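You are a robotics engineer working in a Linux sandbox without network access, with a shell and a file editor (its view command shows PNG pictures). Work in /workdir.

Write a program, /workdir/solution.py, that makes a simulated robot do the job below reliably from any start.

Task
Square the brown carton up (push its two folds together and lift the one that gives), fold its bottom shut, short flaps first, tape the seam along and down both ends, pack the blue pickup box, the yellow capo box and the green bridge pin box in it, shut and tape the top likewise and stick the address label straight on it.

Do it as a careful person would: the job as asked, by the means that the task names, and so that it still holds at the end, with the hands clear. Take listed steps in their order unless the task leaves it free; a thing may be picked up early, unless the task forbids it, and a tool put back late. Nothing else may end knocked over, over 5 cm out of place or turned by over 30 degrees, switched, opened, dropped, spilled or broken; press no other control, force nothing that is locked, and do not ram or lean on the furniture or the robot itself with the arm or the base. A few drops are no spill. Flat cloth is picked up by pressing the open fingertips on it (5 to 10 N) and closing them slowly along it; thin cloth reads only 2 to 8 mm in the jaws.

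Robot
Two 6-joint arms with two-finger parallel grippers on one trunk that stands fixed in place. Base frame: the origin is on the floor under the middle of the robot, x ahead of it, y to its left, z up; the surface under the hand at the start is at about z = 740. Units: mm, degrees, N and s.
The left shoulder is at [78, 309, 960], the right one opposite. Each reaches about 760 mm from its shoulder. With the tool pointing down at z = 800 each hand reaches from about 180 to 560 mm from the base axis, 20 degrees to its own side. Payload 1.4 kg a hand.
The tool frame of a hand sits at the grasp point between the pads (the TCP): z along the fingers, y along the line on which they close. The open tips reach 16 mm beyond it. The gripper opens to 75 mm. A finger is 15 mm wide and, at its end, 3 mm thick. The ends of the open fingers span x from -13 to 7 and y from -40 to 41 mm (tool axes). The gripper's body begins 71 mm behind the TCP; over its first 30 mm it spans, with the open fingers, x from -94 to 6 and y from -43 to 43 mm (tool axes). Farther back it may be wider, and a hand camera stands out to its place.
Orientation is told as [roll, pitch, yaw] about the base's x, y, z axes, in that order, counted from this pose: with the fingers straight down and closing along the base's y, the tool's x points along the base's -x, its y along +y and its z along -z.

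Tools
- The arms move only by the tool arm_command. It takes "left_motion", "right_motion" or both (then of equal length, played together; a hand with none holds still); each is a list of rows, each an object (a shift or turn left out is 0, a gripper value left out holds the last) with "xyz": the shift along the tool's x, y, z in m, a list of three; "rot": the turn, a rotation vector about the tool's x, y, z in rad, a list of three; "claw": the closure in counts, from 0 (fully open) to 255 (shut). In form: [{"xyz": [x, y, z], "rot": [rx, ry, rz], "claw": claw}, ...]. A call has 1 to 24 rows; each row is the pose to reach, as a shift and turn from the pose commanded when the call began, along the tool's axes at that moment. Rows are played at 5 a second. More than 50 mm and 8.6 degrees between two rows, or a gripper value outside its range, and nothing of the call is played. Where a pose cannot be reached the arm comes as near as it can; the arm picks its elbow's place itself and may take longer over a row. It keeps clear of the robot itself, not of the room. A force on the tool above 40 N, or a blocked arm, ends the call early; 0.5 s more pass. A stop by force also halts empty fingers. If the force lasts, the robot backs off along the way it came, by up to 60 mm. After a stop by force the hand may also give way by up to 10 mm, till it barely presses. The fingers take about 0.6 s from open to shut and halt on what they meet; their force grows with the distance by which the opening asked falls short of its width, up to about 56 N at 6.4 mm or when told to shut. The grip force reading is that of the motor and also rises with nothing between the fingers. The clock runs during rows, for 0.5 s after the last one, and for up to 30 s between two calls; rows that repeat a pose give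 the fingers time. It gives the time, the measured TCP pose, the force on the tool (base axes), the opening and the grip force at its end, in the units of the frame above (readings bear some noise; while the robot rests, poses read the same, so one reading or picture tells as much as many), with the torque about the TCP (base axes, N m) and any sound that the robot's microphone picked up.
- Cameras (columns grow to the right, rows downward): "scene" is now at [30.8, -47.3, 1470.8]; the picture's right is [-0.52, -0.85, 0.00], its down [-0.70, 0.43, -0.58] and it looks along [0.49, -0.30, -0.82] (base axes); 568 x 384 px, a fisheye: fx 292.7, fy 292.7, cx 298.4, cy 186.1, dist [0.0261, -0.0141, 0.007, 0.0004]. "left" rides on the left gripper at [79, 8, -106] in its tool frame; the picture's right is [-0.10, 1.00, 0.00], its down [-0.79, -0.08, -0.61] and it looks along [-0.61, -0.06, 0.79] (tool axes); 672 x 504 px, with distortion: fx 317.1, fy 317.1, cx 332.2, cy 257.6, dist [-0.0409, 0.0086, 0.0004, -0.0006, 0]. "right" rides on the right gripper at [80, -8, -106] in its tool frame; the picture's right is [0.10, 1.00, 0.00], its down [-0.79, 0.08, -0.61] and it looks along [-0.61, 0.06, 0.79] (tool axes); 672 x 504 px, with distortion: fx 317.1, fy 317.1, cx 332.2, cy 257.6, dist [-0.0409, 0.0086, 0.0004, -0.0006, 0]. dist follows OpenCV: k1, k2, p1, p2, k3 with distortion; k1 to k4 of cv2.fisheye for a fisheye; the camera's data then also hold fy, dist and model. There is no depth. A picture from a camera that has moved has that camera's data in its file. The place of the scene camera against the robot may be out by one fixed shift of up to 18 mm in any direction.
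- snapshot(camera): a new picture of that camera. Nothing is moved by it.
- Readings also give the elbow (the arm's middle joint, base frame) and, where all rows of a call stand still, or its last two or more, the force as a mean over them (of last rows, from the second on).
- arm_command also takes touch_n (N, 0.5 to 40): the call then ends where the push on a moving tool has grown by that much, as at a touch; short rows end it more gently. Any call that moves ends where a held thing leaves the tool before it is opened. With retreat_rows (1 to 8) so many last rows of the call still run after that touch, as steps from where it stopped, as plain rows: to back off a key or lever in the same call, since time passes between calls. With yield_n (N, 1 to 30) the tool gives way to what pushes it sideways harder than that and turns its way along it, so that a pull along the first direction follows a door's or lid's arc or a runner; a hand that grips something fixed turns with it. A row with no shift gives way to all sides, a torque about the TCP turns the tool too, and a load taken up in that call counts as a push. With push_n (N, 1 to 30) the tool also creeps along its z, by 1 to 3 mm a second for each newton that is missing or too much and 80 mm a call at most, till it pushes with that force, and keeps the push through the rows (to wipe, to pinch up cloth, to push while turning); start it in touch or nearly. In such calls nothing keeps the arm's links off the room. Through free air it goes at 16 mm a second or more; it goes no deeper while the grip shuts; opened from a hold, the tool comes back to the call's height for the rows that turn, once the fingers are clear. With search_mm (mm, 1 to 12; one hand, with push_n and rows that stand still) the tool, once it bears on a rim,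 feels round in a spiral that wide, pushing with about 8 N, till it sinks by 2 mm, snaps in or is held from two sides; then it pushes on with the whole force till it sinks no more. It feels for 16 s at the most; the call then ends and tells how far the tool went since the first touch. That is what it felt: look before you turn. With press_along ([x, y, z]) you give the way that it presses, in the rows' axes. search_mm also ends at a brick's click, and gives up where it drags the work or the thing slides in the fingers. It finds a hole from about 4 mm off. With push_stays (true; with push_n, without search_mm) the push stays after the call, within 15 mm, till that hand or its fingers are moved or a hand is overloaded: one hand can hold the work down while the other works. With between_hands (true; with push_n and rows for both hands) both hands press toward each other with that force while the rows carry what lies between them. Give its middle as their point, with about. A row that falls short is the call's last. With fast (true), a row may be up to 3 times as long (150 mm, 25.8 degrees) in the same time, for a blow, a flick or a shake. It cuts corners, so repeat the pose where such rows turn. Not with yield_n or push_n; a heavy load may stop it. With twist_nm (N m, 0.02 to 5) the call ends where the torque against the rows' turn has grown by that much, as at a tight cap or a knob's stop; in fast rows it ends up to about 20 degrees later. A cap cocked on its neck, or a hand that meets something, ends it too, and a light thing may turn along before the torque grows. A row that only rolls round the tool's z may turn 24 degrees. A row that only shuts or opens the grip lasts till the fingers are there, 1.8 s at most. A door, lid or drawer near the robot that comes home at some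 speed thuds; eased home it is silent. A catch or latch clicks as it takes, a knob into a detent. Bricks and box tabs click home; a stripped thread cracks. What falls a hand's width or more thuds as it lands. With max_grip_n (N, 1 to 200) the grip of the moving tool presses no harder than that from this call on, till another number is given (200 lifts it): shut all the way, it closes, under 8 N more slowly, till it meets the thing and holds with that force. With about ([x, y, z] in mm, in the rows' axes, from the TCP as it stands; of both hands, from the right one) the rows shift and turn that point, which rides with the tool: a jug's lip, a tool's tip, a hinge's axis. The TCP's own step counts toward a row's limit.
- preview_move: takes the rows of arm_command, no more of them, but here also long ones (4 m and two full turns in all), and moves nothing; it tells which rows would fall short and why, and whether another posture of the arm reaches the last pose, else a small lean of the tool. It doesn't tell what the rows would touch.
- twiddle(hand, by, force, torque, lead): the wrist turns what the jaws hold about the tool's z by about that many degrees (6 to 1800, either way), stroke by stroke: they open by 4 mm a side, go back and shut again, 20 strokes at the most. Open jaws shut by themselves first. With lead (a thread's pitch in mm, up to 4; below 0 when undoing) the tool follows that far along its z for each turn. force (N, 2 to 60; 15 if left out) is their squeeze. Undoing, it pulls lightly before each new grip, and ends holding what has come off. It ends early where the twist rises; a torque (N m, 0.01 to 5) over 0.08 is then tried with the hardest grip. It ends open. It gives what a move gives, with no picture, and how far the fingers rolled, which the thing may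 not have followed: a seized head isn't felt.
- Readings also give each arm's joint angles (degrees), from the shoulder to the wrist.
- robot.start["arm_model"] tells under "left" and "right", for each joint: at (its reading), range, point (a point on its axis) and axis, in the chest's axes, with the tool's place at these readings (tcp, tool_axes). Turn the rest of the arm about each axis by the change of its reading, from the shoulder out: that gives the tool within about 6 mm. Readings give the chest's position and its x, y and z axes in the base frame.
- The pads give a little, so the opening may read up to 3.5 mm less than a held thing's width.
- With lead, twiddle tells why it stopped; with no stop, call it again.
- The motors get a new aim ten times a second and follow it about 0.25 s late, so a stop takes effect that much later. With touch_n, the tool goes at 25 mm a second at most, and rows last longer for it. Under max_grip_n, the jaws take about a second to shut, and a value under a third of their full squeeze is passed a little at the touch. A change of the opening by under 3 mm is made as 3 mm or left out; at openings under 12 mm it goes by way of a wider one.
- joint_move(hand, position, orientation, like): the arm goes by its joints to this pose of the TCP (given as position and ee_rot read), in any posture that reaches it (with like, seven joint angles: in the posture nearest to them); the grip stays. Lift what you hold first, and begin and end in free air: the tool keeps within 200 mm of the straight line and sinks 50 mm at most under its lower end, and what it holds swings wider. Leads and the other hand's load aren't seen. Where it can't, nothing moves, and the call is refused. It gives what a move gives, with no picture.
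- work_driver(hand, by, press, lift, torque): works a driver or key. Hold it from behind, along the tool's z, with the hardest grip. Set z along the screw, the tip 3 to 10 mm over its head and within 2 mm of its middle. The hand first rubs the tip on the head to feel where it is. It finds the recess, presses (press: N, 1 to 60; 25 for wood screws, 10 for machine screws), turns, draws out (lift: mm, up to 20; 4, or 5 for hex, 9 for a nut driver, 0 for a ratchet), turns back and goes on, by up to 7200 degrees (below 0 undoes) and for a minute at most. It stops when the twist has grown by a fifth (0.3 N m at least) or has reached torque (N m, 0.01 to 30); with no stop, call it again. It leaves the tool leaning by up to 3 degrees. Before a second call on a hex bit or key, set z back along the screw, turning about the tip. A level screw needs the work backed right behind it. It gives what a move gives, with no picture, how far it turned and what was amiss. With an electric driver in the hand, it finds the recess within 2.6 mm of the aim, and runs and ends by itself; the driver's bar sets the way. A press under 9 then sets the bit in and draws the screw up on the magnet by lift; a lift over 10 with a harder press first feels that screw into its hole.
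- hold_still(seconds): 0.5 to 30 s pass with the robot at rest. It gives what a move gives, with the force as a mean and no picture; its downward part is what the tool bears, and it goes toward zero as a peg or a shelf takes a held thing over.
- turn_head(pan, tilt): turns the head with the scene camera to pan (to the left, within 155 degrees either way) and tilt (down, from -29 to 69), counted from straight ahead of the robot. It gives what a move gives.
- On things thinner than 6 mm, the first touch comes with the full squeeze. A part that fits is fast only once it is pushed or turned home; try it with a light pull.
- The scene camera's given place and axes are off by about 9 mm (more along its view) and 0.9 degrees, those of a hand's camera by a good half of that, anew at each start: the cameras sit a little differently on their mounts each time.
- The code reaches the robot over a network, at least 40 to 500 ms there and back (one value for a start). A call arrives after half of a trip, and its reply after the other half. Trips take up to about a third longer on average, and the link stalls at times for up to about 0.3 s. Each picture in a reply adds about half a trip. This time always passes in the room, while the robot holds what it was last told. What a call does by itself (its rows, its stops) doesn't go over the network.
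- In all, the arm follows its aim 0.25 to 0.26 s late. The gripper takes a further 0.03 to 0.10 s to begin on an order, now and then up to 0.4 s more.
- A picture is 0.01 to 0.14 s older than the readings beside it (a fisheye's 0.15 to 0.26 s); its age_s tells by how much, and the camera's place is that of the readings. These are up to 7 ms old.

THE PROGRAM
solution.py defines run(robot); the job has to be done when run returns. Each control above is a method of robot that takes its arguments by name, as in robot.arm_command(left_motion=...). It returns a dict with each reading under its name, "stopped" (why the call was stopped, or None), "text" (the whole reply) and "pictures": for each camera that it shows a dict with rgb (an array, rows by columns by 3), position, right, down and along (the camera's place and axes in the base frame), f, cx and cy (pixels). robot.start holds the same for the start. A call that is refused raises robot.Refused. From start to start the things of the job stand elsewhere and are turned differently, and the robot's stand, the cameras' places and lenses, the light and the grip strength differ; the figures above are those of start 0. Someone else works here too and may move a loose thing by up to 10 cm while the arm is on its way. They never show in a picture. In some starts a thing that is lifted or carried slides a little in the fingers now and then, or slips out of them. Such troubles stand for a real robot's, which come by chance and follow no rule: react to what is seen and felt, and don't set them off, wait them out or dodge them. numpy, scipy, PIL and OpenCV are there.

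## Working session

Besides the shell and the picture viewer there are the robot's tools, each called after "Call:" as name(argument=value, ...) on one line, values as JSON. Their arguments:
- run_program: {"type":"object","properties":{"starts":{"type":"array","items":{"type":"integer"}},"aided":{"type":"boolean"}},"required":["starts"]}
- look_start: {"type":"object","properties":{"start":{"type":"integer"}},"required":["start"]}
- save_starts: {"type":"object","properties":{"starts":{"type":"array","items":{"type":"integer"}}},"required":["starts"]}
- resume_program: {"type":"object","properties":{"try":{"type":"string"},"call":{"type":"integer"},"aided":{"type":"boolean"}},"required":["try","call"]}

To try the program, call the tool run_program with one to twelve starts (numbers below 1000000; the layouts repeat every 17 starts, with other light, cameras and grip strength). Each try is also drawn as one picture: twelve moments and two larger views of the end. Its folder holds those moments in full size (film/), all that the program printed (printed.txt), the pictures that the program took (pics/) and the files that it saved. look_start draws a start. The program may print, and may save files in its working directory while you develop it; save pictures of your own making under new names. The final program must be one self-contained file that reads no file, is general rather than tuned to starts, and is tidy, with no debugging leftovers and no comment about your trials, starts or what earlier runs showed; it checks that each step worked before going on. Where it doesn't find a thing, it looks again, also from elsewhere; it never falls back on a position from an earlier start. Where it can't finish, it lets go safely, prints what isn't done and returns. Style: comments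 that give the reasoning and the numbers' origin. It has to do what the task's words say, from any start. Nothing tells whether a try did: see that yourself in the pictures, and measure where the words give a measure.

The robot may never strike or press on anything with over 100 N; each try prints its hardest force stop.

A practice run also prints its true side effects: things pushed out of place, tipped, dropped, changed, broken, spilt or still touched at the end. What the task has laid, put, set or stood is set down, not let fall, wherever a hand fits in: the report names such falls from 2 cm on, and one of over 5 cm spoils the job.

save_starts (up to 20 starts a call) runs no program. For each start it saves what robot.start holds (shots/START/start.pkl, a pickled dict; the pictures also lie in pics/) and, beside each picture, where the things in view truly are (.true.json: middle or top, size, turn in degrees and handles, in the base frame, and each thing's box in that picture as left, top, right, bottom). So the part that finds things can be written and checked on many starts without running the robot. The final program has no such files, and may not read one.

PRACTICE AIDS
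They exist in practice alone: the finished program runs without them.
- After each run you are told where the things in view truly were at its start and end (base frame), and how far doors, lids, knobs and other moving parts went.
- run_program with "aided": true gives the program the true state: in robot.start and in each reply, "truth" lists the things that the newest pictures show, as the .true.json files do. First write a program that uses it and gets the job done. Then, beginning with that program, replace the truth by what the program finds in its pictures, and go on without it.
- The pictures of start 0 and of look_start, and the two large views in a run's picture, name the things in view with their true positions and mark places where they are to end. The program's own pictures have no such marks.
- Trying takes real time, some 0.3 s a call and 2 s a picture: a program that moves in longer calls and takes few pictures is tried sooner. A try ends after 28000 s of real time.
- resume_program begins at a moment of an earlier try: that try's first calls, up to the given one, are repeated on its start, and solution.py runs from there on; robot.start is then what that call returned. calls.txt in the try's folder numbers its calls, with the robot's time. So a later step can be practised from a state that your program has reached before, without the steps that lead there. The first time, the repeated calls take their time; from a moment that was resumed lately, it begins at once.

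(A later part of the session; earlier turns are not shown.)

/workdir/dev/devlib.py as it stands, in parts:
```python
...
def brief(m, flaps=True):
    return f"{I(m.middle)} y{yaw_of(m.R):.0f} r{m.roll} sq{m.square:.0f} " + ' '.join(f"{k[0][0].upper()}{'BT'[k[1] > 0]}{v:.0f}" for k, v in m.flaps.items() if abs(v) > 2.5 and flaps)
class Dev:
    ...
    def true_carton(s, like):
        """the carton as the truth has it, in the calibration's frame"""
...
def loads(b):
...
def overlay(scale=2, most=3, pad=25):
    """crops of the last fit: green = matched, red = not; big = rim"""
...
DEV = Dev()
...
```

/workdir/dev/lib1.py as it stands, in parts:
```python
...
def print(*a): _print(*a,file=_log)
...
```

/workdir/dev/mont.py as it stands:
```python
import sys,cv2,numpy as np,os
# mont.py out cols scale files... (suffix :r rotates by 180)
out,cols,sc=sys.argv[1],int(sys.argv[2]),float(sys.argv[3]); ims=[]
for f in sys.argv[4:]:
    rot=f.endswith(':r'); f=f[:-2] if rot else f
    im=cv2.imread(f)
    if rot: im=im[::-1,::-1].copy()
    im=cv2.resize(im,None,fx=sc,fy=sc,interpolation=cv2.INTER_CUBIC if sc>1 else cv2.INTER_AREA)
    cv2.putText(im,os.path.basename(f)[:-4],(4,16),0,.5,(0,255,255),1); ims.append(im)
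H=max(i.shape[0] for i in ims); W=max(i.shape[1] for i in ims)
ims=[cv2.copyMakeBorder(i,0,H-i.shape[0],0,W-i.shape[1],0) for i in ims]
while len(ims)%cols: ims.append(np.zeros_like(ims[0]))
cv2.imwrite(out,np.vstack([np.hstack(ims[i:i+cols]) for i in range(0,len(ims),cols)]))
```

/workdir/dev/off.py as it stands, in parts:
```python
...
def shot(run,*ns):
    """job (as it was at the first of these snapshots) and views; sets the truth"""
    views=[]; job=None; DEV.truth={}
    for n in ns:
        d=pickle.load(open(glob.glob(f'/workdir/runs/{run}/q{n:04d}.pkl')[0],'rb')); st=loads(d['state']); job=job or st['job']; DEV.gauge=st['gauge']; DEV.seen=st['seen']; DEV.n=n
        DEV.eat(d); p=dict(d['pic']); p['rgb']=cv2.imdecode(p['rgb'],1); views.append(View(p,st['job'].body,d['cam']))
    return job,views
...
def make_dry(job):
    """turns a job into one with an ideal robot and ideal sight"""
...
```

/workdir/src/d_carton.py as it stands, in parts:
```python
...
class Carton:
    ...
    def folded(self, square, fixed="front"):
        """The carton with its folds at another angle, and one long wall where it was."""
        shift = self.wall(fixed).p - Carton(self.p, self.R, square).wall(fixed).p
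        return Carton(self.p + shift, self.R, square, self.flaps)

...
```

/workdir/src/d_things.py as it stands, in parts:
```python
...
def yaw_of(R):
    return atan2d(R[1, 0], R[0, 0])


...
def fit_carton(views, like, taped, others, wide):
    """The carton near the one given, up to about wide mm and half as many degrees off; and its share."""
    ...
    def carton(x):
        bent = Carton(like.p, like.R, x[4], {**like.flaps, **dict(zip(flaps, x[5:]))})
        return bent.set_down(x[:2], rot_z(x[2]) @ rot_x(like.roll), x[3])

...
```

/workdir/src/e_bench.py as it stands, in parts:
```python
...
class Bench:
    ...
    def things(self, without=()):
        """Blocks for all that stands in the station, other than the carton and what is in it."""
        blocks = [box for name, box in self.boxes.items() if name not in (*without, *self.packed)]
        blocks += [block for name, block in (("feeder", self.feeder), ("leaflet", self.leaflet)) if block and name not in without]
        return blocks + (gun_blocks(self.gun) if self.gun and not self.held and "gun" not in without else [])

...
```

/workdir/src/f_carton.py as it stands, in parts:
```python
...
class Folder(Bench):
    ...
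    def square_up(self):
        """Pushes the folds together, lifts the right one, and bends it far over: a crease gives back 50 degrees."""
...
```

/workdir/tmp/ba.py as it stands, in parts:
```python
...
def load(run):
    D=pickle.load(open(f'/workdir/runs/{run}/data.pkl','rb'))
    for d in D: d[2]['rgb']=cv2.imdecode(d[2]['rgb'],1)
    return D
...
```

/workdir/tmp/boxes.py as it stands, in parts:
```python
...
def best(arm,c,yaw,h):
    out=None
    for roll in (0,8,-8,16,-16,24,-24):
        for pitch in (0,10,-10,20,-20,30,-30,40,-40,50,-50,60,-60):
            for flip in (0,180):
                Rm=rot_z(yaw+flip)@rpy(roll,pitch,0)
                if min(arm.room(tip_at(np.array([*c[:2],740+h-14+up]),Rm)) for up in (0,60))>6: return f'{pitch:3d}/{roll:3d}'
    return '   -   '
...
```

View /workdir/tmp/m.png

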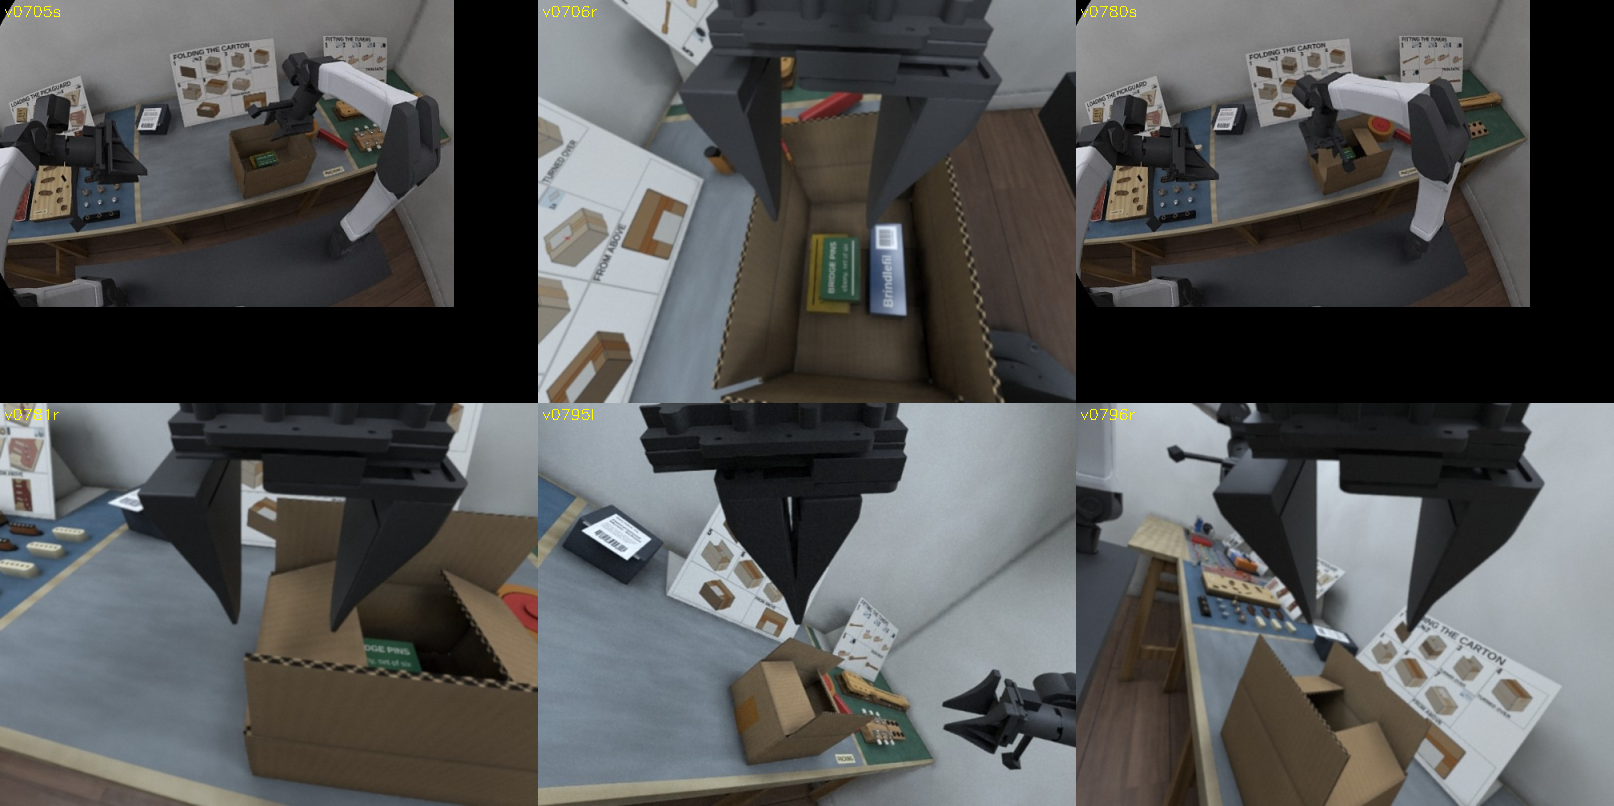

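```bash
cd /workdir && cut -c1-260 runs/081_start11/log.txt | head -70; cut -c1-260 runs/080_start11/log.txt | tail -12; python3 - <<'E'
import pickle
d=pickle.load(open('/workdir/runs/091_start2/q0781.pkl','rb'))
for t in d['truth']: print({k:v for k,v in t.items() if k not in('box',)})
E
```

```text
56 [918, 870, 833, 793, 762] every row is in reach
60 [918, 870, 833, 793, 762] every row is in reach
64 [918, 870, 833, 793, 762] every row is in reach
68 [918, 870, 833, 793, 762] every row is in reach
74 [918, 870, 833, 793, 762] right hand would fall short: row 3, 4, 5 (row 3: the arm would meet the robot's body; short by 23.0 mm and 2.0 degrees; no clear posture reaches the last pose from here)
80 [918, 870, 833, 793, 762] right hand would fall short: row 2, 3, 4, 5 (row 2: the arm would meet the robot's body; short by 14.0 mm and 1.0 degrees; no clear posture reaches the last pose from here)
choose hold a flap 1.0 1.0 [45, 70, 18] 
route left 0.0 24 [13 13] 
    457 held mid [ 429.9 -199.   792.5] u [ 28. -96.   0.] v [  0.   0. 100.] sq 87 low -0.2 FB90 RB90 BB90 LB90 
choose fold a short flap 1.0 1.0 [15, 0, 90] 
route right 0.0 7 [13.  1.] 
    465 46 mid [ 430.9 -197.8  792.3] u [ 27. -96.  -0.] v [  0.  -0. 100.] sq 87 low -0.4 FB90 RB90 RT50 BB90 LB90 
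       [-1.5 -0.5 -3.2] [-8.3 -0.4 -3.9] F [-1.   1.3  3.8] tip [68.3 23.7 -3.9]
    467 98 mid [ 437.1 -193.8  792.3] u [ 28. -96.  -0.] v [  0.  -0. 100.] sq 87 low -0.5 FB90 RB90 RT109 BB90 LB90 
       [ 3.6  3.5 -4.1] [-22.7  -5.   -9.2] F [-2.2 -0.1  2.5] tip [22.7 23.8 -7.3]
    469 wiggled mid [ 437.1 -193.8  792.3] u [ 28. -96.  -0.] v [  0.  -0. 100.] sq 87 low -0.5 FB90 RB90 RT112 BB90 LB90 
       [ 3.   3.1 -3.7] [-18.6  -2.7  -9.4] F [-1.6  0.3  2. ] tip [17.7 25.3 -7. ]
    471 148 mid [ 437.  -193.3  792.2] u [ 28. -96.  -0.] v [ -0.  -0. 100.] sq 87 low -0.5 FB90 RB90 RT154 BB90 LB90 
       [ 4.8  6.2 -5. ] [ 0.1 -7.6 -1.7] F [0.  0.1 3.1] tip [26.3 19.5 -4.3]
    474 released mid [ 436.8 -193.3  792.3] u [ 28. -96.  -0.] v [  0.  -0. 100.] sq 87 low -0.3 FB90 RB90 RT83 BB90 LB90 
route left 0.0 21 [13 13] 
route right 0.0 11 [13 13] 
    479 folded mid [ 436.9 -193.4  792.2] u [ 28. -96.   0.] v [  0.   0. 100.] sq 87 low -0.5 FB90 RB90 RT83 BB90 LB90 
choose hold a flap 1.0 0.67 [78, 70, 18] 
route right 0.0 19 [13 13] 
    489 held mid [ 431.5 -198.1  792.4] u [ 24. -97.   0.] v [  0.   0. 100.] sq 87 low -0.3 FB90 RB90 RT83 BB90 LB90 
choose fold a short flap 0.3 -0.03 [35, 0, 90] station 3/8  other0 48 ([-82. -33. -82.] r14 at [ 388. -221.  997.]) other1 63 (2 r14 at [ 388. -221.  997.]) room 56 q [50. 42. 76. 27. 76. 40.] gap -1.8 block 17 [ 352.4 -223.   880.6] ball [  7.  -26.4 -44.8   
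route left 0.0 17 [13.  9.] 
    494 46 mid [ 431.4 -198.   792.3] u [ 24. -97.  -0.] v [  0.   0. 100.] sq 87 low -0.2 FB90 RB90 RT83 BB90 LB90 LT49 
       [ 1.4 -3.  -3.8] [-0.   1.1 -1.5] F [-0.2 -0.8  2.1] tip [-72.2  25.6   0.1]
    496 98 mid [ 431.5 -197.9  792.1] u [ 24. -97.   0.] v [  0.   0. 100.] sq 87 low -0.5 FB90 RB90 RT83 BB90 LB90 LT114 
       [-11.8   3.9 -15.3] [ 1.7 -0.8 -1.4] F [ 0.8 -0.9  2.6] tip [-27.9  21.3  -7.9]
    498 wiggled mid [ 431.5 -197.9  792.2] u [ 24. -97.   0.] v [  0.   0. 100.] sq 87 low -0.4 FB90 RB90 RT83 BB90 LB90 LT128 
       [ -7.8  14.2 -19.4] [ 2.2 -2.2 -1.4] F [-0.2 -0.3  2.5] tip [-14.2  15.8  -8.8]
    500 148 mid [ 431.5 -197.9  792.2] u [ 24. -97.   0.] v [ -0.   0. 100.] sq 87 low -0.6 FB90 RB90 RT83 BB90 LB90 LT156 
       [ 2.1  8.3 -7.4] [ 2.2 -3.5 -1.2] F [-1.  -0.9  4.5] tip [ -2.8  26.9 -10. ]
    503 released mid [ 431.5 -198.   792.2] u [ 24. -97.   0.] v [ -0.   0. 100.] sq 87 low -0.3 FB90 RB90 RT83 BB90 LB90 LT87 
route left 0.0 22 [ 6. 13.] 
route right 0.0 19 [13 13] 
    508 folded mid [ 431.3 -197.8  792.2] u [ 25. -97.  -0.] v [  0.   0. 100.] sq 87 low -0.5 FB90 RB90 RT83 BB90 LB90 LT87 
choose crease a flap 1.0 0.77 [8, -30] 
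route right 0.0 11 [13 13] 
    516 down mid [ 431.5 -197.9  792.2] u [ 24. -97.   0.] v [ -0.   0. 100.] sq 87 low -0.4 FB90 RB90 RT83 BB90 LB90 LT134 
       [-6.8 -2.1 -8.6] F [ 0.3 -0.2 -1.3] tip [-45.9 -38.2  21.1] 51.6
    518 pinch mid [ 431.5 -199.2  792.1] u [ 24. -97.   0.] v [ -0.   0. 100.] sq 87 low -0.5 FB90 RB90 RT83 BB90 LB90 LT142 
       [-6.3 -2.2 -8.4] F [ 0.2 -0.2  0.6] tip [-45.8 -38.   18. ] 36.0
    520 pinch mid [ 432.2 -203.5  792.1] u [ 22. -97.   0.] v [ -0.   0. 100.] sq 87 low -0.7 FB90 RB90 RT83 BB90 LB90 LT165 
       [-4.1 -4.3 -8. ] F [-0.1  0.2  1.1] tip [-45.5 -37.4   5.3] 15.2
    523 creased mid [ 432.  -203.   792.2] u [ 22. -98.  -0.] v [ -0.  -0. 100.] sq 87 low -0.4 FB90 RB90 RT83 BB90 LB90 LT93 
       [-0.   0.3 -0.7] F [-0.2 -0.   0.8] tip [-40.   39.5  15.3] 52.0
choose crease a flap 1.0 0.77 [8, -30] 
route right 0.0 5 [13 13] 
    529 down mid [ 432.  -202.9  792.2] u [ 22. -98.  -0.] v [ -0.  -0. 100.] sq 87 low -0.5 FB90 RB90 RT130 BB90 LB90 LT93 
       [-5.2 -0.9 -8.2] F [ 0.4  0.2 -2.5] tip [ 37.4 -37.9  21.7] 52.0
    531 pinch mid [ 428.4 -195.   792.2] u [ 23. -97.  -0.] v [  0.  -0. 100.] sq 87 low -0.5 FB90 RB90 RT141 BB90 LB90 LT93 
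       [-5.3  1.  -7.9] F [ 0.4 -0.2 -0.7] tip [ 36.9 -37.5  13. ] 36.0
    533 pinch mid [ 427.5 -194.3  792.7] u [ 25. -97.   0.] v [  0.   0. 100.] sq 87 low -0.0 FB90 RB90 RT164 BB90 LB90 LT93 
       [-4.3  1.3 -7.1] F [ 0.3 -0.3  0. ] tip [ 37.5 -37.5   1.1] 14.4
    536 creased mid [ 427.6 -195.3  792.4] u [ 25. -97.   0.] v [ -0.  -0. 100.] sq 87 low -0.3 FB90 RB90 RT92 BB90 LB90 LT93 
       [1.4 0.9 1.4] F [ 0.4 -0.2 -1.1] tip [31.4 41.4 12.9] 52.4
route right 0.0 7 [13 13] 
choose hold a long flap 0.57 0.57  
route left 0.0 17 [13 13] 
    543 gripped 2.4 mid [ 429.4 -195.2  792.4] u [ 25. -97.   0.] v [ -0.   0. 100.] sq 87 low -0.2 FB90 RB90 RT90 BB90 LB90 LT93 
    545 moved mid [ 448.1 -219.3  793.2] u [ 54. -84.   1.] v [ -0.   1. 100.] sq 87 low -0.1 FB90 FT2 RB90 RT90 BB90 LB90 LT93 
    545    plan mid [ 430.  -232.   792.5] u [ 53. -85.   0.] v [  0.   0. 100.] sq 89 low 0.0 FB90 RB90 RT88 BB90 LB90 LT88 
    547 roll 45 2.4 mid [ 446.4 -217.   792.9] u [ 56. -83.   0.] v [ -0.   0. 100.] sq 87 low -0.2 FB90 FT47 RB90 RT90 BB90 LB90 LT93 
        [ 6.6  7.7 -6. ] [ 0.8 -0.9  1.2]
548 TEXT ["left hand out of reach, approached as far as the arm can: row 6 (row 6: the arm would meet the robot's body; short by 7.0 mm and 7.0 degrees)"]
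    549 roll 88 2.4 mid [ 443.9 -215.8  792.1] u [ 56. -83.   0.] v [ -0.   0. 100.] sq 87 low -0.5 FB90 FT70 RB90 RT90 BB90 LB90 LT93 
down [-3.2  4.   2.5] [ 0.5 -1.1 -1.5]
route left 0.0 15 [13 13] 
choose pack the green bridge pin box 0.8 0.63 [] 
route right 0.0 19 [13 13] 
width 40.8 30.2
lifted [ 0.1 -0.1  0.7] [-0.2 -0.   0.1]
route right 0.0 16 [13 13] 
down [-0.1 -0.2  2.1] [ 0.7 -0.  -1.1]
    437 packed mid [ 434.1 -203.4  792.5] u [ 60. -80.   0.] v [ -0.  -0. 100.] sq 87 low -0.1 FB90 RB90 BB90 LB90 
dry green bridge pin box 438 [ -9.2  -4.5 -16.7] -52.0 0
route right 0.0 22 [13 13] 
    440 end mid [ 434.4 -203.6  792.3] u [ 60. -80.   0.] v [  0.   0. 100.] sq 87 low -0.5 FB90 RB90 BB90 LB90 
{'name': 'brown carton', 'centre': [489.0, -219.0, 792.0], 'size': [220.0, 101.0, 4.0], 'yaw': -86.0, 'tilt': 90, 'foot_top_z': [742.0, 843.0]}
{'name': 'green bridge pin box', 'centre': [431.0, -223.0, 788.0], 'size': [70.0, 42.0, 26.0], 'yaw': -86.0, 'tilt': 0, 'foot_top_z': [775.0, 801.0]}
{'name': 'address label', 'centre': [700.0, 174.0, 815.0], 'size': [76.0, 114.0, 0.0], 'yaw': -105.0, 'tilt': 0, 'foot_top_z': [814.0, 816.0]}
{'name': 'brown carton left top flap', 'centre': [409.0, -151.0, 853.0], 'handles': [[411.0, -179.0, 864.0]], 'moves': 'turns', 'axis': [0.99, 0.11, 0.0], 'pivot': [405.0, -116.0, 839.0], 'now': 68.5, 'shut_open': [90.0, 0.0]}
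{'name': 'brown carton back top flap', 'centre': [338.0, -235.0, 881.0], 'handles': [[338.0, -235.0, 911.0]], 'moves': 'turns', 'axis': [-0.07, 1.0, 0.0], 'pivot': [337.0, -235.0, 843.0], 'now': 1.4, 'shut_open': [90.0, 0.0]}
{'name': 'brown carton left wall', 'centre': [405.0, -116.0, 792.0], 'moves': 'turns', 'axis': [0.0, 0.0, -1.0], 'pivot': [330.0, -126.0, 792.0], 'now': 88.0, 'shut_open': [90.0, 0.0]}
{'name': 'brown carton front top flap', 'centre': [489.0, -219.0, 881.0], 'handles': [[488.0, -219.0, 911.0]], 'moves': 'turns', 'axis': [0.07, -1.0, 0.0], 'pivot': [489.0, -219.0, 843.0], 'now': 1.2, 'shut_open': [90.0, 0.0]}
{'name': 'brown carton back wall', 'centre': [337.0, -235.0, 792.0], 'moves': 'turns', 'axis': [0.0, 0.0, -1.0], 'pivot': [347.0, -345.0, 792.0], 'now': 92.0, 'shut_open': [90.0, 0.0]}
{'name': 'brown carton right top flap', 'centre': [418.0, -304.0, 853.0], 'handles': [[415.0, -276.0, 865.0]], 'moves': 'turns', 'axis': [-0.99, -0.11, 0.0], 'pivot': [421.0, -339.0, 839.0], 'now': 68.1, 'shut_open': [90.0, 0.0]}
{'name': 'brown carton front bottom flap', 'centre': [451.0, -222.0, 742.0], 'handles': [[419.0, -189.0, 742.0]], 'moves': 'turns', 'axis': [-0.07, 1.0, 0.0], 'pivot': [490.0, -219.0, 742.0], 'now': 90.0, 'shut_open': [90.0, 0.0]}
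{'name': 'brown carton right bottom flap', 'centre': [417.0, -301.0, 745.0], 'handles': [[438.0, -269.0, 745.0]], 'moves': 'turns', 'axis': [0.99, 0.11, 0.0], 'pivot': [421.0, -339.0, 746.0], 'now': 89.7, 'shut_open': [90.0, 0.0]}
{'name': 'brown carton right wall', 'centre': [421.0, -339.0, 792.0], 'moves': 'turns', 'axis': [0.0, 0.0, -1.0], 'pivot': [496.0, -329.0, 792.0], 'now': 88.0, 'shut_open': [90.0, 0.0]}
{'name': 'red tape gun', 'centre': [513.0, -447.0, 769.0], 'size': [307.0, 125.0, 58.0], 'yaw': 38.0, 'tilt': 0, 'foot_top_z': [740.0, 798.0], 'handles': [[450.0, -518.0, 769.0]]}
{'name': 'carton leaflet', 'centre': [783.0, -164.0, 873.0], 'size': [420.0, 193.0, 265.0], 'yaw': -88.0, 'tilt': 0, 'foot_top_z': [740.0, 1005.0]}
{'name': 'chrome dome knob', 'centre': [410.0, 340.0, 749.0], 'size': [19.0, 19.0, 19.0], 'yaw': -90.0, 'tilt': 0, 'foot_top_z': [740.0, 759.0]}
{'name': 'new potentiometer', 'centre': [463.0, 331.0, 758.0], 'size': [30.0, 24.0, 36.0], 'yaw': -90.0, 'tilt': 0, 'foot_top_z': [740.0, 776.0]}
```

```bash
cd /workdir && awk '$1>=536 && $1<=552 || $1>=634 && $1<=648' runs/091_start2/trace.txt | cut -c1-200; grep -n 'blue\|shove' runs/080_start11/log.txt | cut -c1-200; python3 dev/mont.py tmp/m.png 3 0.8 runs/091_start2/v0553r.jpg runs/091_start2/v0632r.jpg runs/091_start2/v0649r.jpg
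```

```text
536 r tip [421 -218 967] err [-1 1 -5] 1d want [0 0 0] F [0 0 1] w52 |
537 r tip [421 -218 967] err [-1 -1 -1] 0d want [0 0 0] F [0 0 1] w52 |
538 r tip [421 -218 967] err [-1 0 2] 0d want [0 0 0] F [0 0 -1] w52 |
539 r tip [421 -218 967] err [1 0 0] 0d want [0 0 0] F [0 0 0] w52 |
540 r tip [421 -218 967] err [-2 0 -2] 0d want [0 0 0] F [0 0 1] w52 |
541 r tip [421 -218 787] err [-1 1 1] 0d want [0 0 0] F [0 0 -1] w52 |
542 r tip [421 -218 787] err [-1 1 1] 0d want [0 0 0] F [0 0 -1] w52 |
543 r tip [421 -218 787] err [-2 -1 -1] 0d want [0 0 0] F [0 0 1] w52 |
544 r tip [421 -218 787] err [0 0 1] 0d want [0 0 0] F [0 0 0] w52 |
545 r tip [421 -218 771] err [1 0 1] 1d want [0 0 0] F [0 0 0] w52 |
546 r tip [421 -218 771] err [0 0 0] 1d want [0 0 0] F [0 0 0] w59 |
547 r tip [421 -218 967] err [2 -2 1] 1d want [0 0 0] F [0 1 1] w59 |
548 r tip [438 -217 896] err [5 0 4] 1d want [0 0 0] F [0 0 0] w0 |
549 r tip [464 -216 774] err [5 0 5] 1d want [0 0 0] F [0 0 -1] w0 |
550 r tip [404 -219 774] err [12 2 5] 2d want [0 0 0] F [-1 0 -1] w0 |
551 r tip [418 -218 946] err [3 0 4] 1d want [0 0 0] F [0 0 -1] w0 |
634 r tip [430 -209 961] err [-2 0 -4] 1d want [0 0 0] F [0 0 2] w47 |
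635 r tip [430 -209 961] err [0 1 -1] 0d want [0 0 0] F [0 0 1] w47 |
636 r tip [430 -209 961] err [-1 1 1] 0d want [0 0 0] F [0 0 0] w47 |
637 r tip [430 -209 961] err [2 -1 1] 1d want [0 0 0] F [0 0 0] w47 |
638 r tip [430 -209 961] err [-3 -1 -1] 1d want [0 0 0] F [0 0 -1] w47 |
639 r tip [430 -209 781] err [22 2 15] 5d want [0 0 0] F [0 1 -5] w47 |
640 r tip [430 -209 781] err [22 2 15] 5d want [0 0 0] F [-1 1 -5] w47 |
641 r tip [430 -209 781] err [-11 -3 -9] 2d want [0 0 0] F [0 0 2] w47 |
642 r tip [430 -209 781] err [-7 0 -6] 1d want [0 0 0] F [0 -1 2] w47 |
643 r tip [430 -209 781] err [-2 -1 -2] 1d want [0 0 0] F [0 0 0] w47 |
644 r tip [430 -209 781] err [0 0 1] 0d want [0 0 0] F [0 0 0] w47 |
645 r tip [430 -209 765] err [8 1 7] 2d want [0 0 0] F [0 0 -1] w47 |
646 r tip [430 -209 765] err [8 2 7] 2d want [0 0 0] F [0 0 -1] w55 |
647 r tip [430 -209 961] err [-2 1 2] 0d want [0 0 0] F [0 0 -1] w55 |
1:choose pack the blue pickup box -0.08 -0.11 [] station 2/6  room 50 q [ 8. 39. 98. 38. 88. 63.] gap -4.1 block 14 [ 373.  -111.   877.3] ball [  84.    0. -116.   20.]
9:dry blue pickup box 355 [ -1.2 -27.5 -10. ] -54.0 0
11:dry blue pickup box 361 [ -1.1 -27.5  34.2] -53.0 0
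```

View /workdir/tmp/m.png

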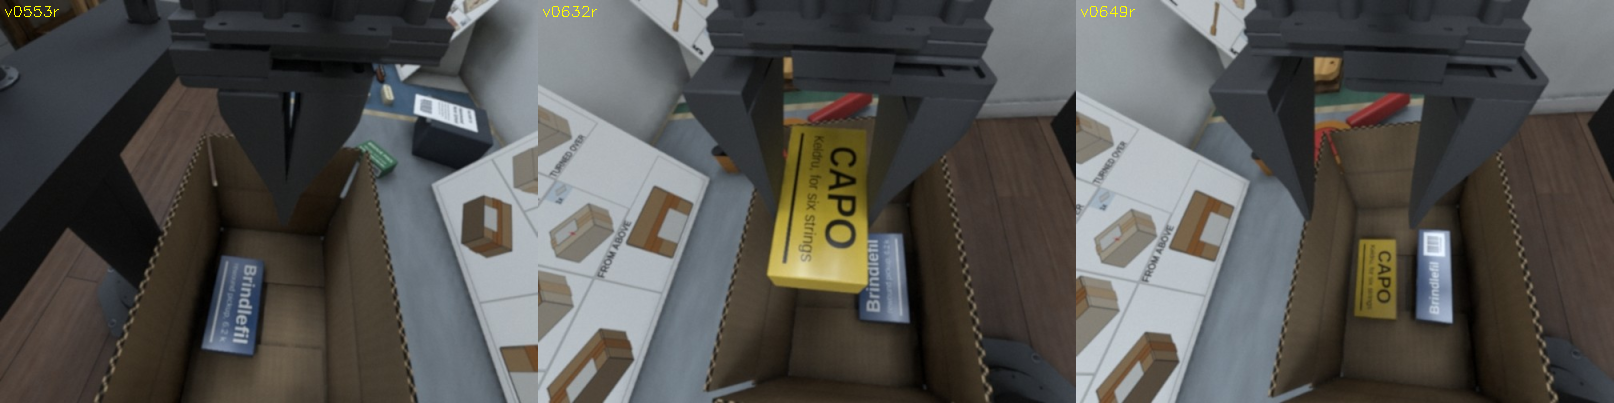

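```bash
cd /workdir && awk '$1>=60 && $1<=69' runs/091_start0/trace.txt | cut -c1-200; awk '$1>=60 && $1<=72' runs/091_start2/trace.txt | cut -c1-200;  awk '$1>=60 && $1<=72' runs/087_start11/trace.txt | cut -c1-200; ls runs/091_start0/film/; python3 dev/mont.py tmp/m.png 3 0.8 runs/091_start0/v0053s.jpg runs/091_start0/v0054l.jpg runs/091_start0/v0055r.jpg
```

```text
60 l tip [304 -25 741] err [-1 3 1] 0d want [0 0 -5] F [0 -1 -6] w0 |
61 r tip [419 -396 746] err [-6 8 -4] 2d want [-1 2 0] F [0 0 1] w0 |
62 l tip [306 -31 743] err [-3 4 1] 1d want [4 -12 -7] F [4 -15 -11] w0 | r tip [418 -393 769] err [-11 16 -4] 4d want [-4 12 -1] F [-3 10 0] w0 |
63 l tip [306 -31 743] err [-3 4 1] 1d want [4 -12 -7] F [4 -15 -11] w0 | r tip [411 -370 824] err [2 4 -2] 2d want [-4 12 -3] F [-4 11 -2] w0 |
64 l tip [306 -31 743] err [-3 4 1] 1d want [4 -12 -7] F [5 -15 -10] w0 | r tip [418 -393 768] err [-16 14 -4] 4d want [-4 12 -1] F [-3 10 1] w0 |
65 l tip [306 -31 743] err [-3 4 1] 1d want [4 -12 -7] F [5 -15 -10] w0 | r tip [411 -370 824] err [1 3 -5] 2d want [-4 12 -3] F [-3 11 -1] w0 |
66 l tip [306 -31 743] err [-3 4 1] 1d want [4 -12 -7] F [5 -15 -10] w0 | r tip [418 -393 768] err [-15 15 -4] 4d want [-4 12 -1] F [-3 10 0] w0 |
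67 l tip [306 -31 743] err [-3 4 1] 1d want [4 -12 -7] F [5 -15 -11] w0 | r tip [411 -370 824] err [0 3 -4] 2d want [-4 12 -3] F [-3 11 -1] w0 |
68 l tip [306 -31 743] err [-3 4 1] 1d want [4 -12 -7] F [5 -15 -10] w0 | r tip [418 -393 768] err [-15 14 -3] 4d want [-4 12 -1] F [-3 10 -1] w0 |
69 l tip [303 -27 744] err [0 3 -1] 1d want [0 0 0] F [0 -1 -1] w0 | r tip [403 -379 765] err [0 -3 -3] 1d want [0 0 0] F [0 1 1] w0 |
60 l tip [412 27 774] err [1 0 1] 0d want [0 0 0] F [0 0 0] w0 | r tip [422 -373 777] err [-1 -1 0] 0d want [0 0 0] F [0 0 -1] w0 |
61 l tip [412 27 747] err [-2 1 -2] 1d want [0 0 0] F [0 1 1] w0 | r tip [422 -373 750] err [0 -1 2] 0d want [0 0 0] F [0 0 -1] w0 |
62 l tip [412 27 747] err [-2 1 -2] 1d want [0 0 0] F [0 1 1] w0 | r tip [422 -373 750] err [0 -1 2] 0d want [0 0 0] F [0 0 -1] w0 |
63 l tip [412 27 747] err [3 -2 2] 1d want [0 0 0] F [0 -1 -1] w0 | r tip [422 -373 750] err [2 0 0] 0d want [0 0 0] F [0 0 0] w0 |
64 l tip [412 27 747] err [0 -1 0] 0d want [0 0 0] F [0 0 0] w0 |
65 l tip [412 25 742] err [0 4 1] 1d want [0 0 -5] F [0 -2 -5] w0 |
66 r tip [422 -363 747] err [-3 7 -2] 2d want [0 2 0] F [0 1 1] w0 |
67 l tip [412 19 744] err [0 3 1] 1d want [0 -13 -7] F [1 -15 -8] w0 | r tip [422 -361 770] err [-5 17 -3] 4d want [0 13 -1] F [-1 10 0] w0 |
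68 l tip [412 19 744] err [-3 -2 1] 0d want [0 -13 -7] F [0 -11 -5] w0 | r tip [421 -336 826] err [-1 13 1] 3d want [0 13 -3] F [0 10 -4] w0 |
69 l tip [415 -64 762] err [-4 33 -5] 6d want [0 0 0] F [0 -2 1] w0 | r tip [421 -299 877] err [-2 31 0] 1d want [0 0 0] F [1 2 -4] w0 |
70 l tip [415 -64 762] err [-7 0 -8] 1d want [0 0 0] F [1 -7 0] w0 | r tip [421 -299 877] err [-2 80 -40] 2d want [0 0 0] F [2 8 -18] w0 |
71 l tip [415 -64 762] err [-4 1 -7] 1d want [0 0 0] F [0 0 0] w0 | r tip [421 -299 877] err [-2 0 -1] 0d want [0 0 0] F [0 0 0] w0 |
72 l tip [414 -39 777] err [-1 1 -2] 0d want [0 0 0] F [0 0 0] w0 | r tip [422 -339 887] err [-2 0 -2] 0d want [0 0 0] F [0 0 1] w0 |
00_0s.png
01_16s.png
02_38s.png
03_62s.png
04_109s.png
05_132s.png
06_167s.png
07_200s.png
08_248s.png
09_296s.png
10_355s.png
11_418s.pngawk: fatal: cannot open file `runs/087_start11/trace.txt' for reading: No such file or directory
```

View /workdir/tmp/m.png

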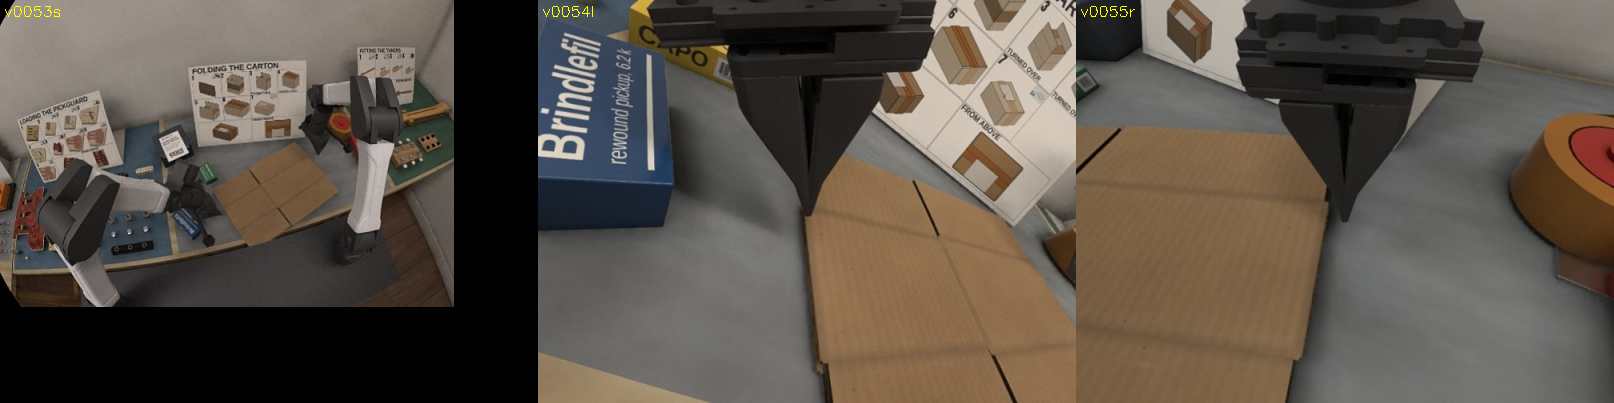

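```bash
cd /workdir && cat > tmp/sq0.py <<'E'
from off import *
for n in range(17):
    job=make_dry(loads(open(f'/workdir/tmp/job{n}.pkl','rb').read())['job'])
    out=[]
    def chose(what,e,score):
        ans=DEV.best[2]
        R=job.carton.R.T@ans[-1]
        out.append(f"{what[:4]} e{e:.2f} {ans[:-1]} yaw {yaw_of(R)-90:.0f} pitch {np.degrees(np.arcsin(R[2,0])):.0f}")
        if 'lead' in what: raise SystemExit
    DEV.chose=chose; DEV.note=lambda *a:None
    try: job.square_up()
    except SystemExit: pass
    print(n,brief(job.carton,False),*out)
E
export OMP_NUM_THREADS=1 OPENBLAS_NUM_THREADS=1; dev/py tmp/sq0.py; grep -n 'choose' runs/091_start0/log.txt | head -3
```

```text
0 [340 -217 748] y-73 r0 sq2  hold e0.80 (42, 37) yaw 0 pitch 0 lead e0.93 (42,) yaw -180 pitch 0
1 [358 -283 747] y-93 r0 sq2  hold e0.85 (0, 43) yaw 0 pitch 0 lead e-0.48 (0,) yaw -165 pitch -15
2 [421 -169 748] y-89 r0 sq2  hold e0.89 (0, 43) yaw 12 pitch 10 lead e0.74 (0,) yaw -180 pitch 0
3 [374 -162 747] y-76 r0 sq2  hold e0.89 (0, 43) yaw 12 pitch 10 lead e0.93 (0,) yaw -180 pitch 0
4 [367 -97 748] y-89 r0 sq2  hold e0.73 (42, 43) yaw -12 pitch 10 lead e0.93 (42,) yaw -180 pitch 0
5 [355 -88 748] y-80 r0 sq2  hold e0.87 (42, 37) yaw 0 pitch 0 lead e0.93 (42,) yaw -180 pitch 0
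6 [496 -182 748] y-91 r0 sq3  hold e0.85 (-25, 43) yaw 0 pitch 0 lead e0.93 (-25,) yaw -180 pitch 0
7 [530 -249 747] y-90 r0 sq1  hold e0.89 (0, 43) yaw 12 pitch 0 lead e0.52 (0,) yaw -180 pitch -15
8 [325 -312 749] y-78 r0 sq2  hold e0.62 (0, 37) yaw 0 pitch 0 lead e0.93 (0,) yaw -180 pitch 0
9 [292 -270 748] y-92 r0 sq3  hold e0.85 (0, 43) yaw 0 pitch 0 lead e0.48 (0,) yaw -165 pitch 0
10 [505 -233 748] y-113 r0 sq3  hold e-0.24 (-42, 37) yaw 12 pitch 20 lead e0.93 (-42,) yaw -180 pitch 0
11 [388 -236 748] y-86 r0 sq2  hold e0.89 (0, 37) yaw 0 pitch 0 lead e0.93 (0,) yaw -180 pitch 0
12 [445 -143 748] y-80 r0 sq2  hold e0.82 (-25, 37) yaw 0 pitch 10 lead e0.93 (-25,) yaw -180 pitch 0
13 [404 -229 747] y-91 r0 sq2  hold e0.85 (-25, 43) yaw 0 pitch 0 lead e0.93 (-25,) yaw -180 pitch 0
14 [348 -257 748] y-90 r0 sq2  hold e0.82 (0, 37) yaw 0 pitch 10 lead e0.93 (0,) yaw -180 pitch 0
15 [461 -198 747] y-87 r0 sq1  hold e0.82 (-25, 37) yaw 0 pitch 10 lead e0.93 (-25,) yaw -180 pitch 0
16 [465 -162 748] y-79 r0 sq2  hold e0.85 (25, 43) yaw 0 pitch 0 lead e0.91 (25,) yaw -180 pitch 0
27:choose hold the left fold 0.63 [25, 31] 
28:choose lead the right fold 0.93 [25] 
52:choose hold the left fold 0.63 [25, 31] 
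```

```bash
cd /workdir && grep -n 'carton' runs/091_start11/log.txt | sed -n '6,40p' | cut -c1-120; ls runs/091_start11/q008*; cat > tmp/t1.py <<'E'
from off import *
ns=sorted(int(f[-8:-4]) for f in glob.glob('/workdir/runs/091_start11/q*.pkl')); ns=[n for n in ns if 70<n<88][:3]; print(ns)
job,views=shot('091_start11',*ns)
m=DEV.true_carton(job.carton); print('true',brief(m)); print(brief(job.carton),brief(job.expected))
for sq in (15,30,45):
  for wide in (10,20):
    t=time.time(); c,s=fit_carton(views,job.carton.folded(sq),set(),job.things(),wide); print(sq,wide,brief(c),round(s,2),round(time.time()-t,1))
c,s=fit_carton(views,m,set(),job.things(),5); print(brief(c),s); cv2.imwrite('/workdir/tmp/m.png',overlay())
E
dev/py tmp/t1.py
```

```text
46:carton 0.15 [ 398.9 -246.7  817.1] 0
47:carton 0.19 [ 387.7 -120.   746.1] 0
48:carton 0.17 [ 387.8 -161.7  748.2] 0
49:carton 0.08 [ 360.8 -236.8  816.3] 0
50:carton 0.11 [ 359.9 -226.3  817.1] 0
51:carton 0.19 [ 387.3 -120.6  747.2] 0
52:carton 0.2 [ 388.  -165.6  745.5] 0
53:carton 0.35 [ 388.8 -158.2  786.3] 0
54:carton 0.35 [ 388.9 -160.   785.9] 0
55:carton 0.18 [ 364.2 -191.5  806.5] 0
56:carton 0.17 [363.3 -81.6 798.3] 0
57:carton 0.08 [ 356.5 -212.1  816.9] 0
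58:carton 0.09 [ 360.9 -230.5  814.6] 0
59:carton 0.08 [323.4 -84.6 866.6] 90
60:carton 0.09 [327.5 -76.3 866.5] 90
61:carton 0.08 [ 361.3 -224.5  816.9] 180
62:carton 0.09 [ 357.5 -227.3  816.7] 180
63:carton 0.17 [339.7 -87.4 868.4] 270
64:carton 0.06 [329.9 -58.2 864.1] 270
76:87 TROUBLE the carton is not to be seen
81:carton 0.15 [ 397.4 -235.9  747.7] 0
82:carton 0.16 [ 400.5 -246.4  816.3] 0
83:carton 0.14 [ 386.7 -159.2  747.9] 0
84:carton 0.19 [ 386.7 -122.9  748.4] 0
85:carton 0.11 [ 372.  -247.7  817.1] 0
86:carton 0.08 [ 365.8 -208.   818.4] 0
87:carton 0.16 [ 370.5 -166.1  746.2] 0
88:carton 0.2 [ 389.3 -120.2  746.2] 0
89:carton 0.34 [ 389.2 -159.8  786. ] 0
90:carton 0.36 [ 389.3 -159.8  786. ] 0
91:carton 0.19 [ 365.1 -190.8  806.2] 0
92:carton 0.18 [363.9 -82.4 801.1] 0
93:carton 0.09 [ 372.  -231.2  816.6] 0
94:carton 0.08 [ 352.3 -206.8  817.5] 0
95:carton 0.1 [331.9 -85.  864.7] 90
runs/091_start11/q0080.pkl
runs/091_start11/q0081.pkl
runs/091_start11/q0083.pkl
runs/091_start11/q0086.pkl
[79, 80, 81]
true [388 -150 787] y-88 r0 sq30 
[384 -238 748] y-86 r0 sq3  [385 -254 820] y-86 r0 sq85 
15 10 [399 -230 770] y-90 r0 sq20 BB4 BT-7 0.2 0.3
15 20 [396 -224 774] y-89 r0 sq24 BB3 0.17 0.1
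30 10 [391 -225 783] y-90 r0 sq31 BT6 0.17 0.1
30 20 [400 -200 775] y-91 r0 sq26 BB7 0.21 0.2
45 10 [391 -212 783] y-89 r0 sq32 RB8 0.2 0.2
45 20 [389 -161 787] y-90 r0 sq34 BT3 LT-4 0.42 0.1
[390 -145 782] y-89 r0 sq30 BT-3 LT-8 0.5085910652920962
```

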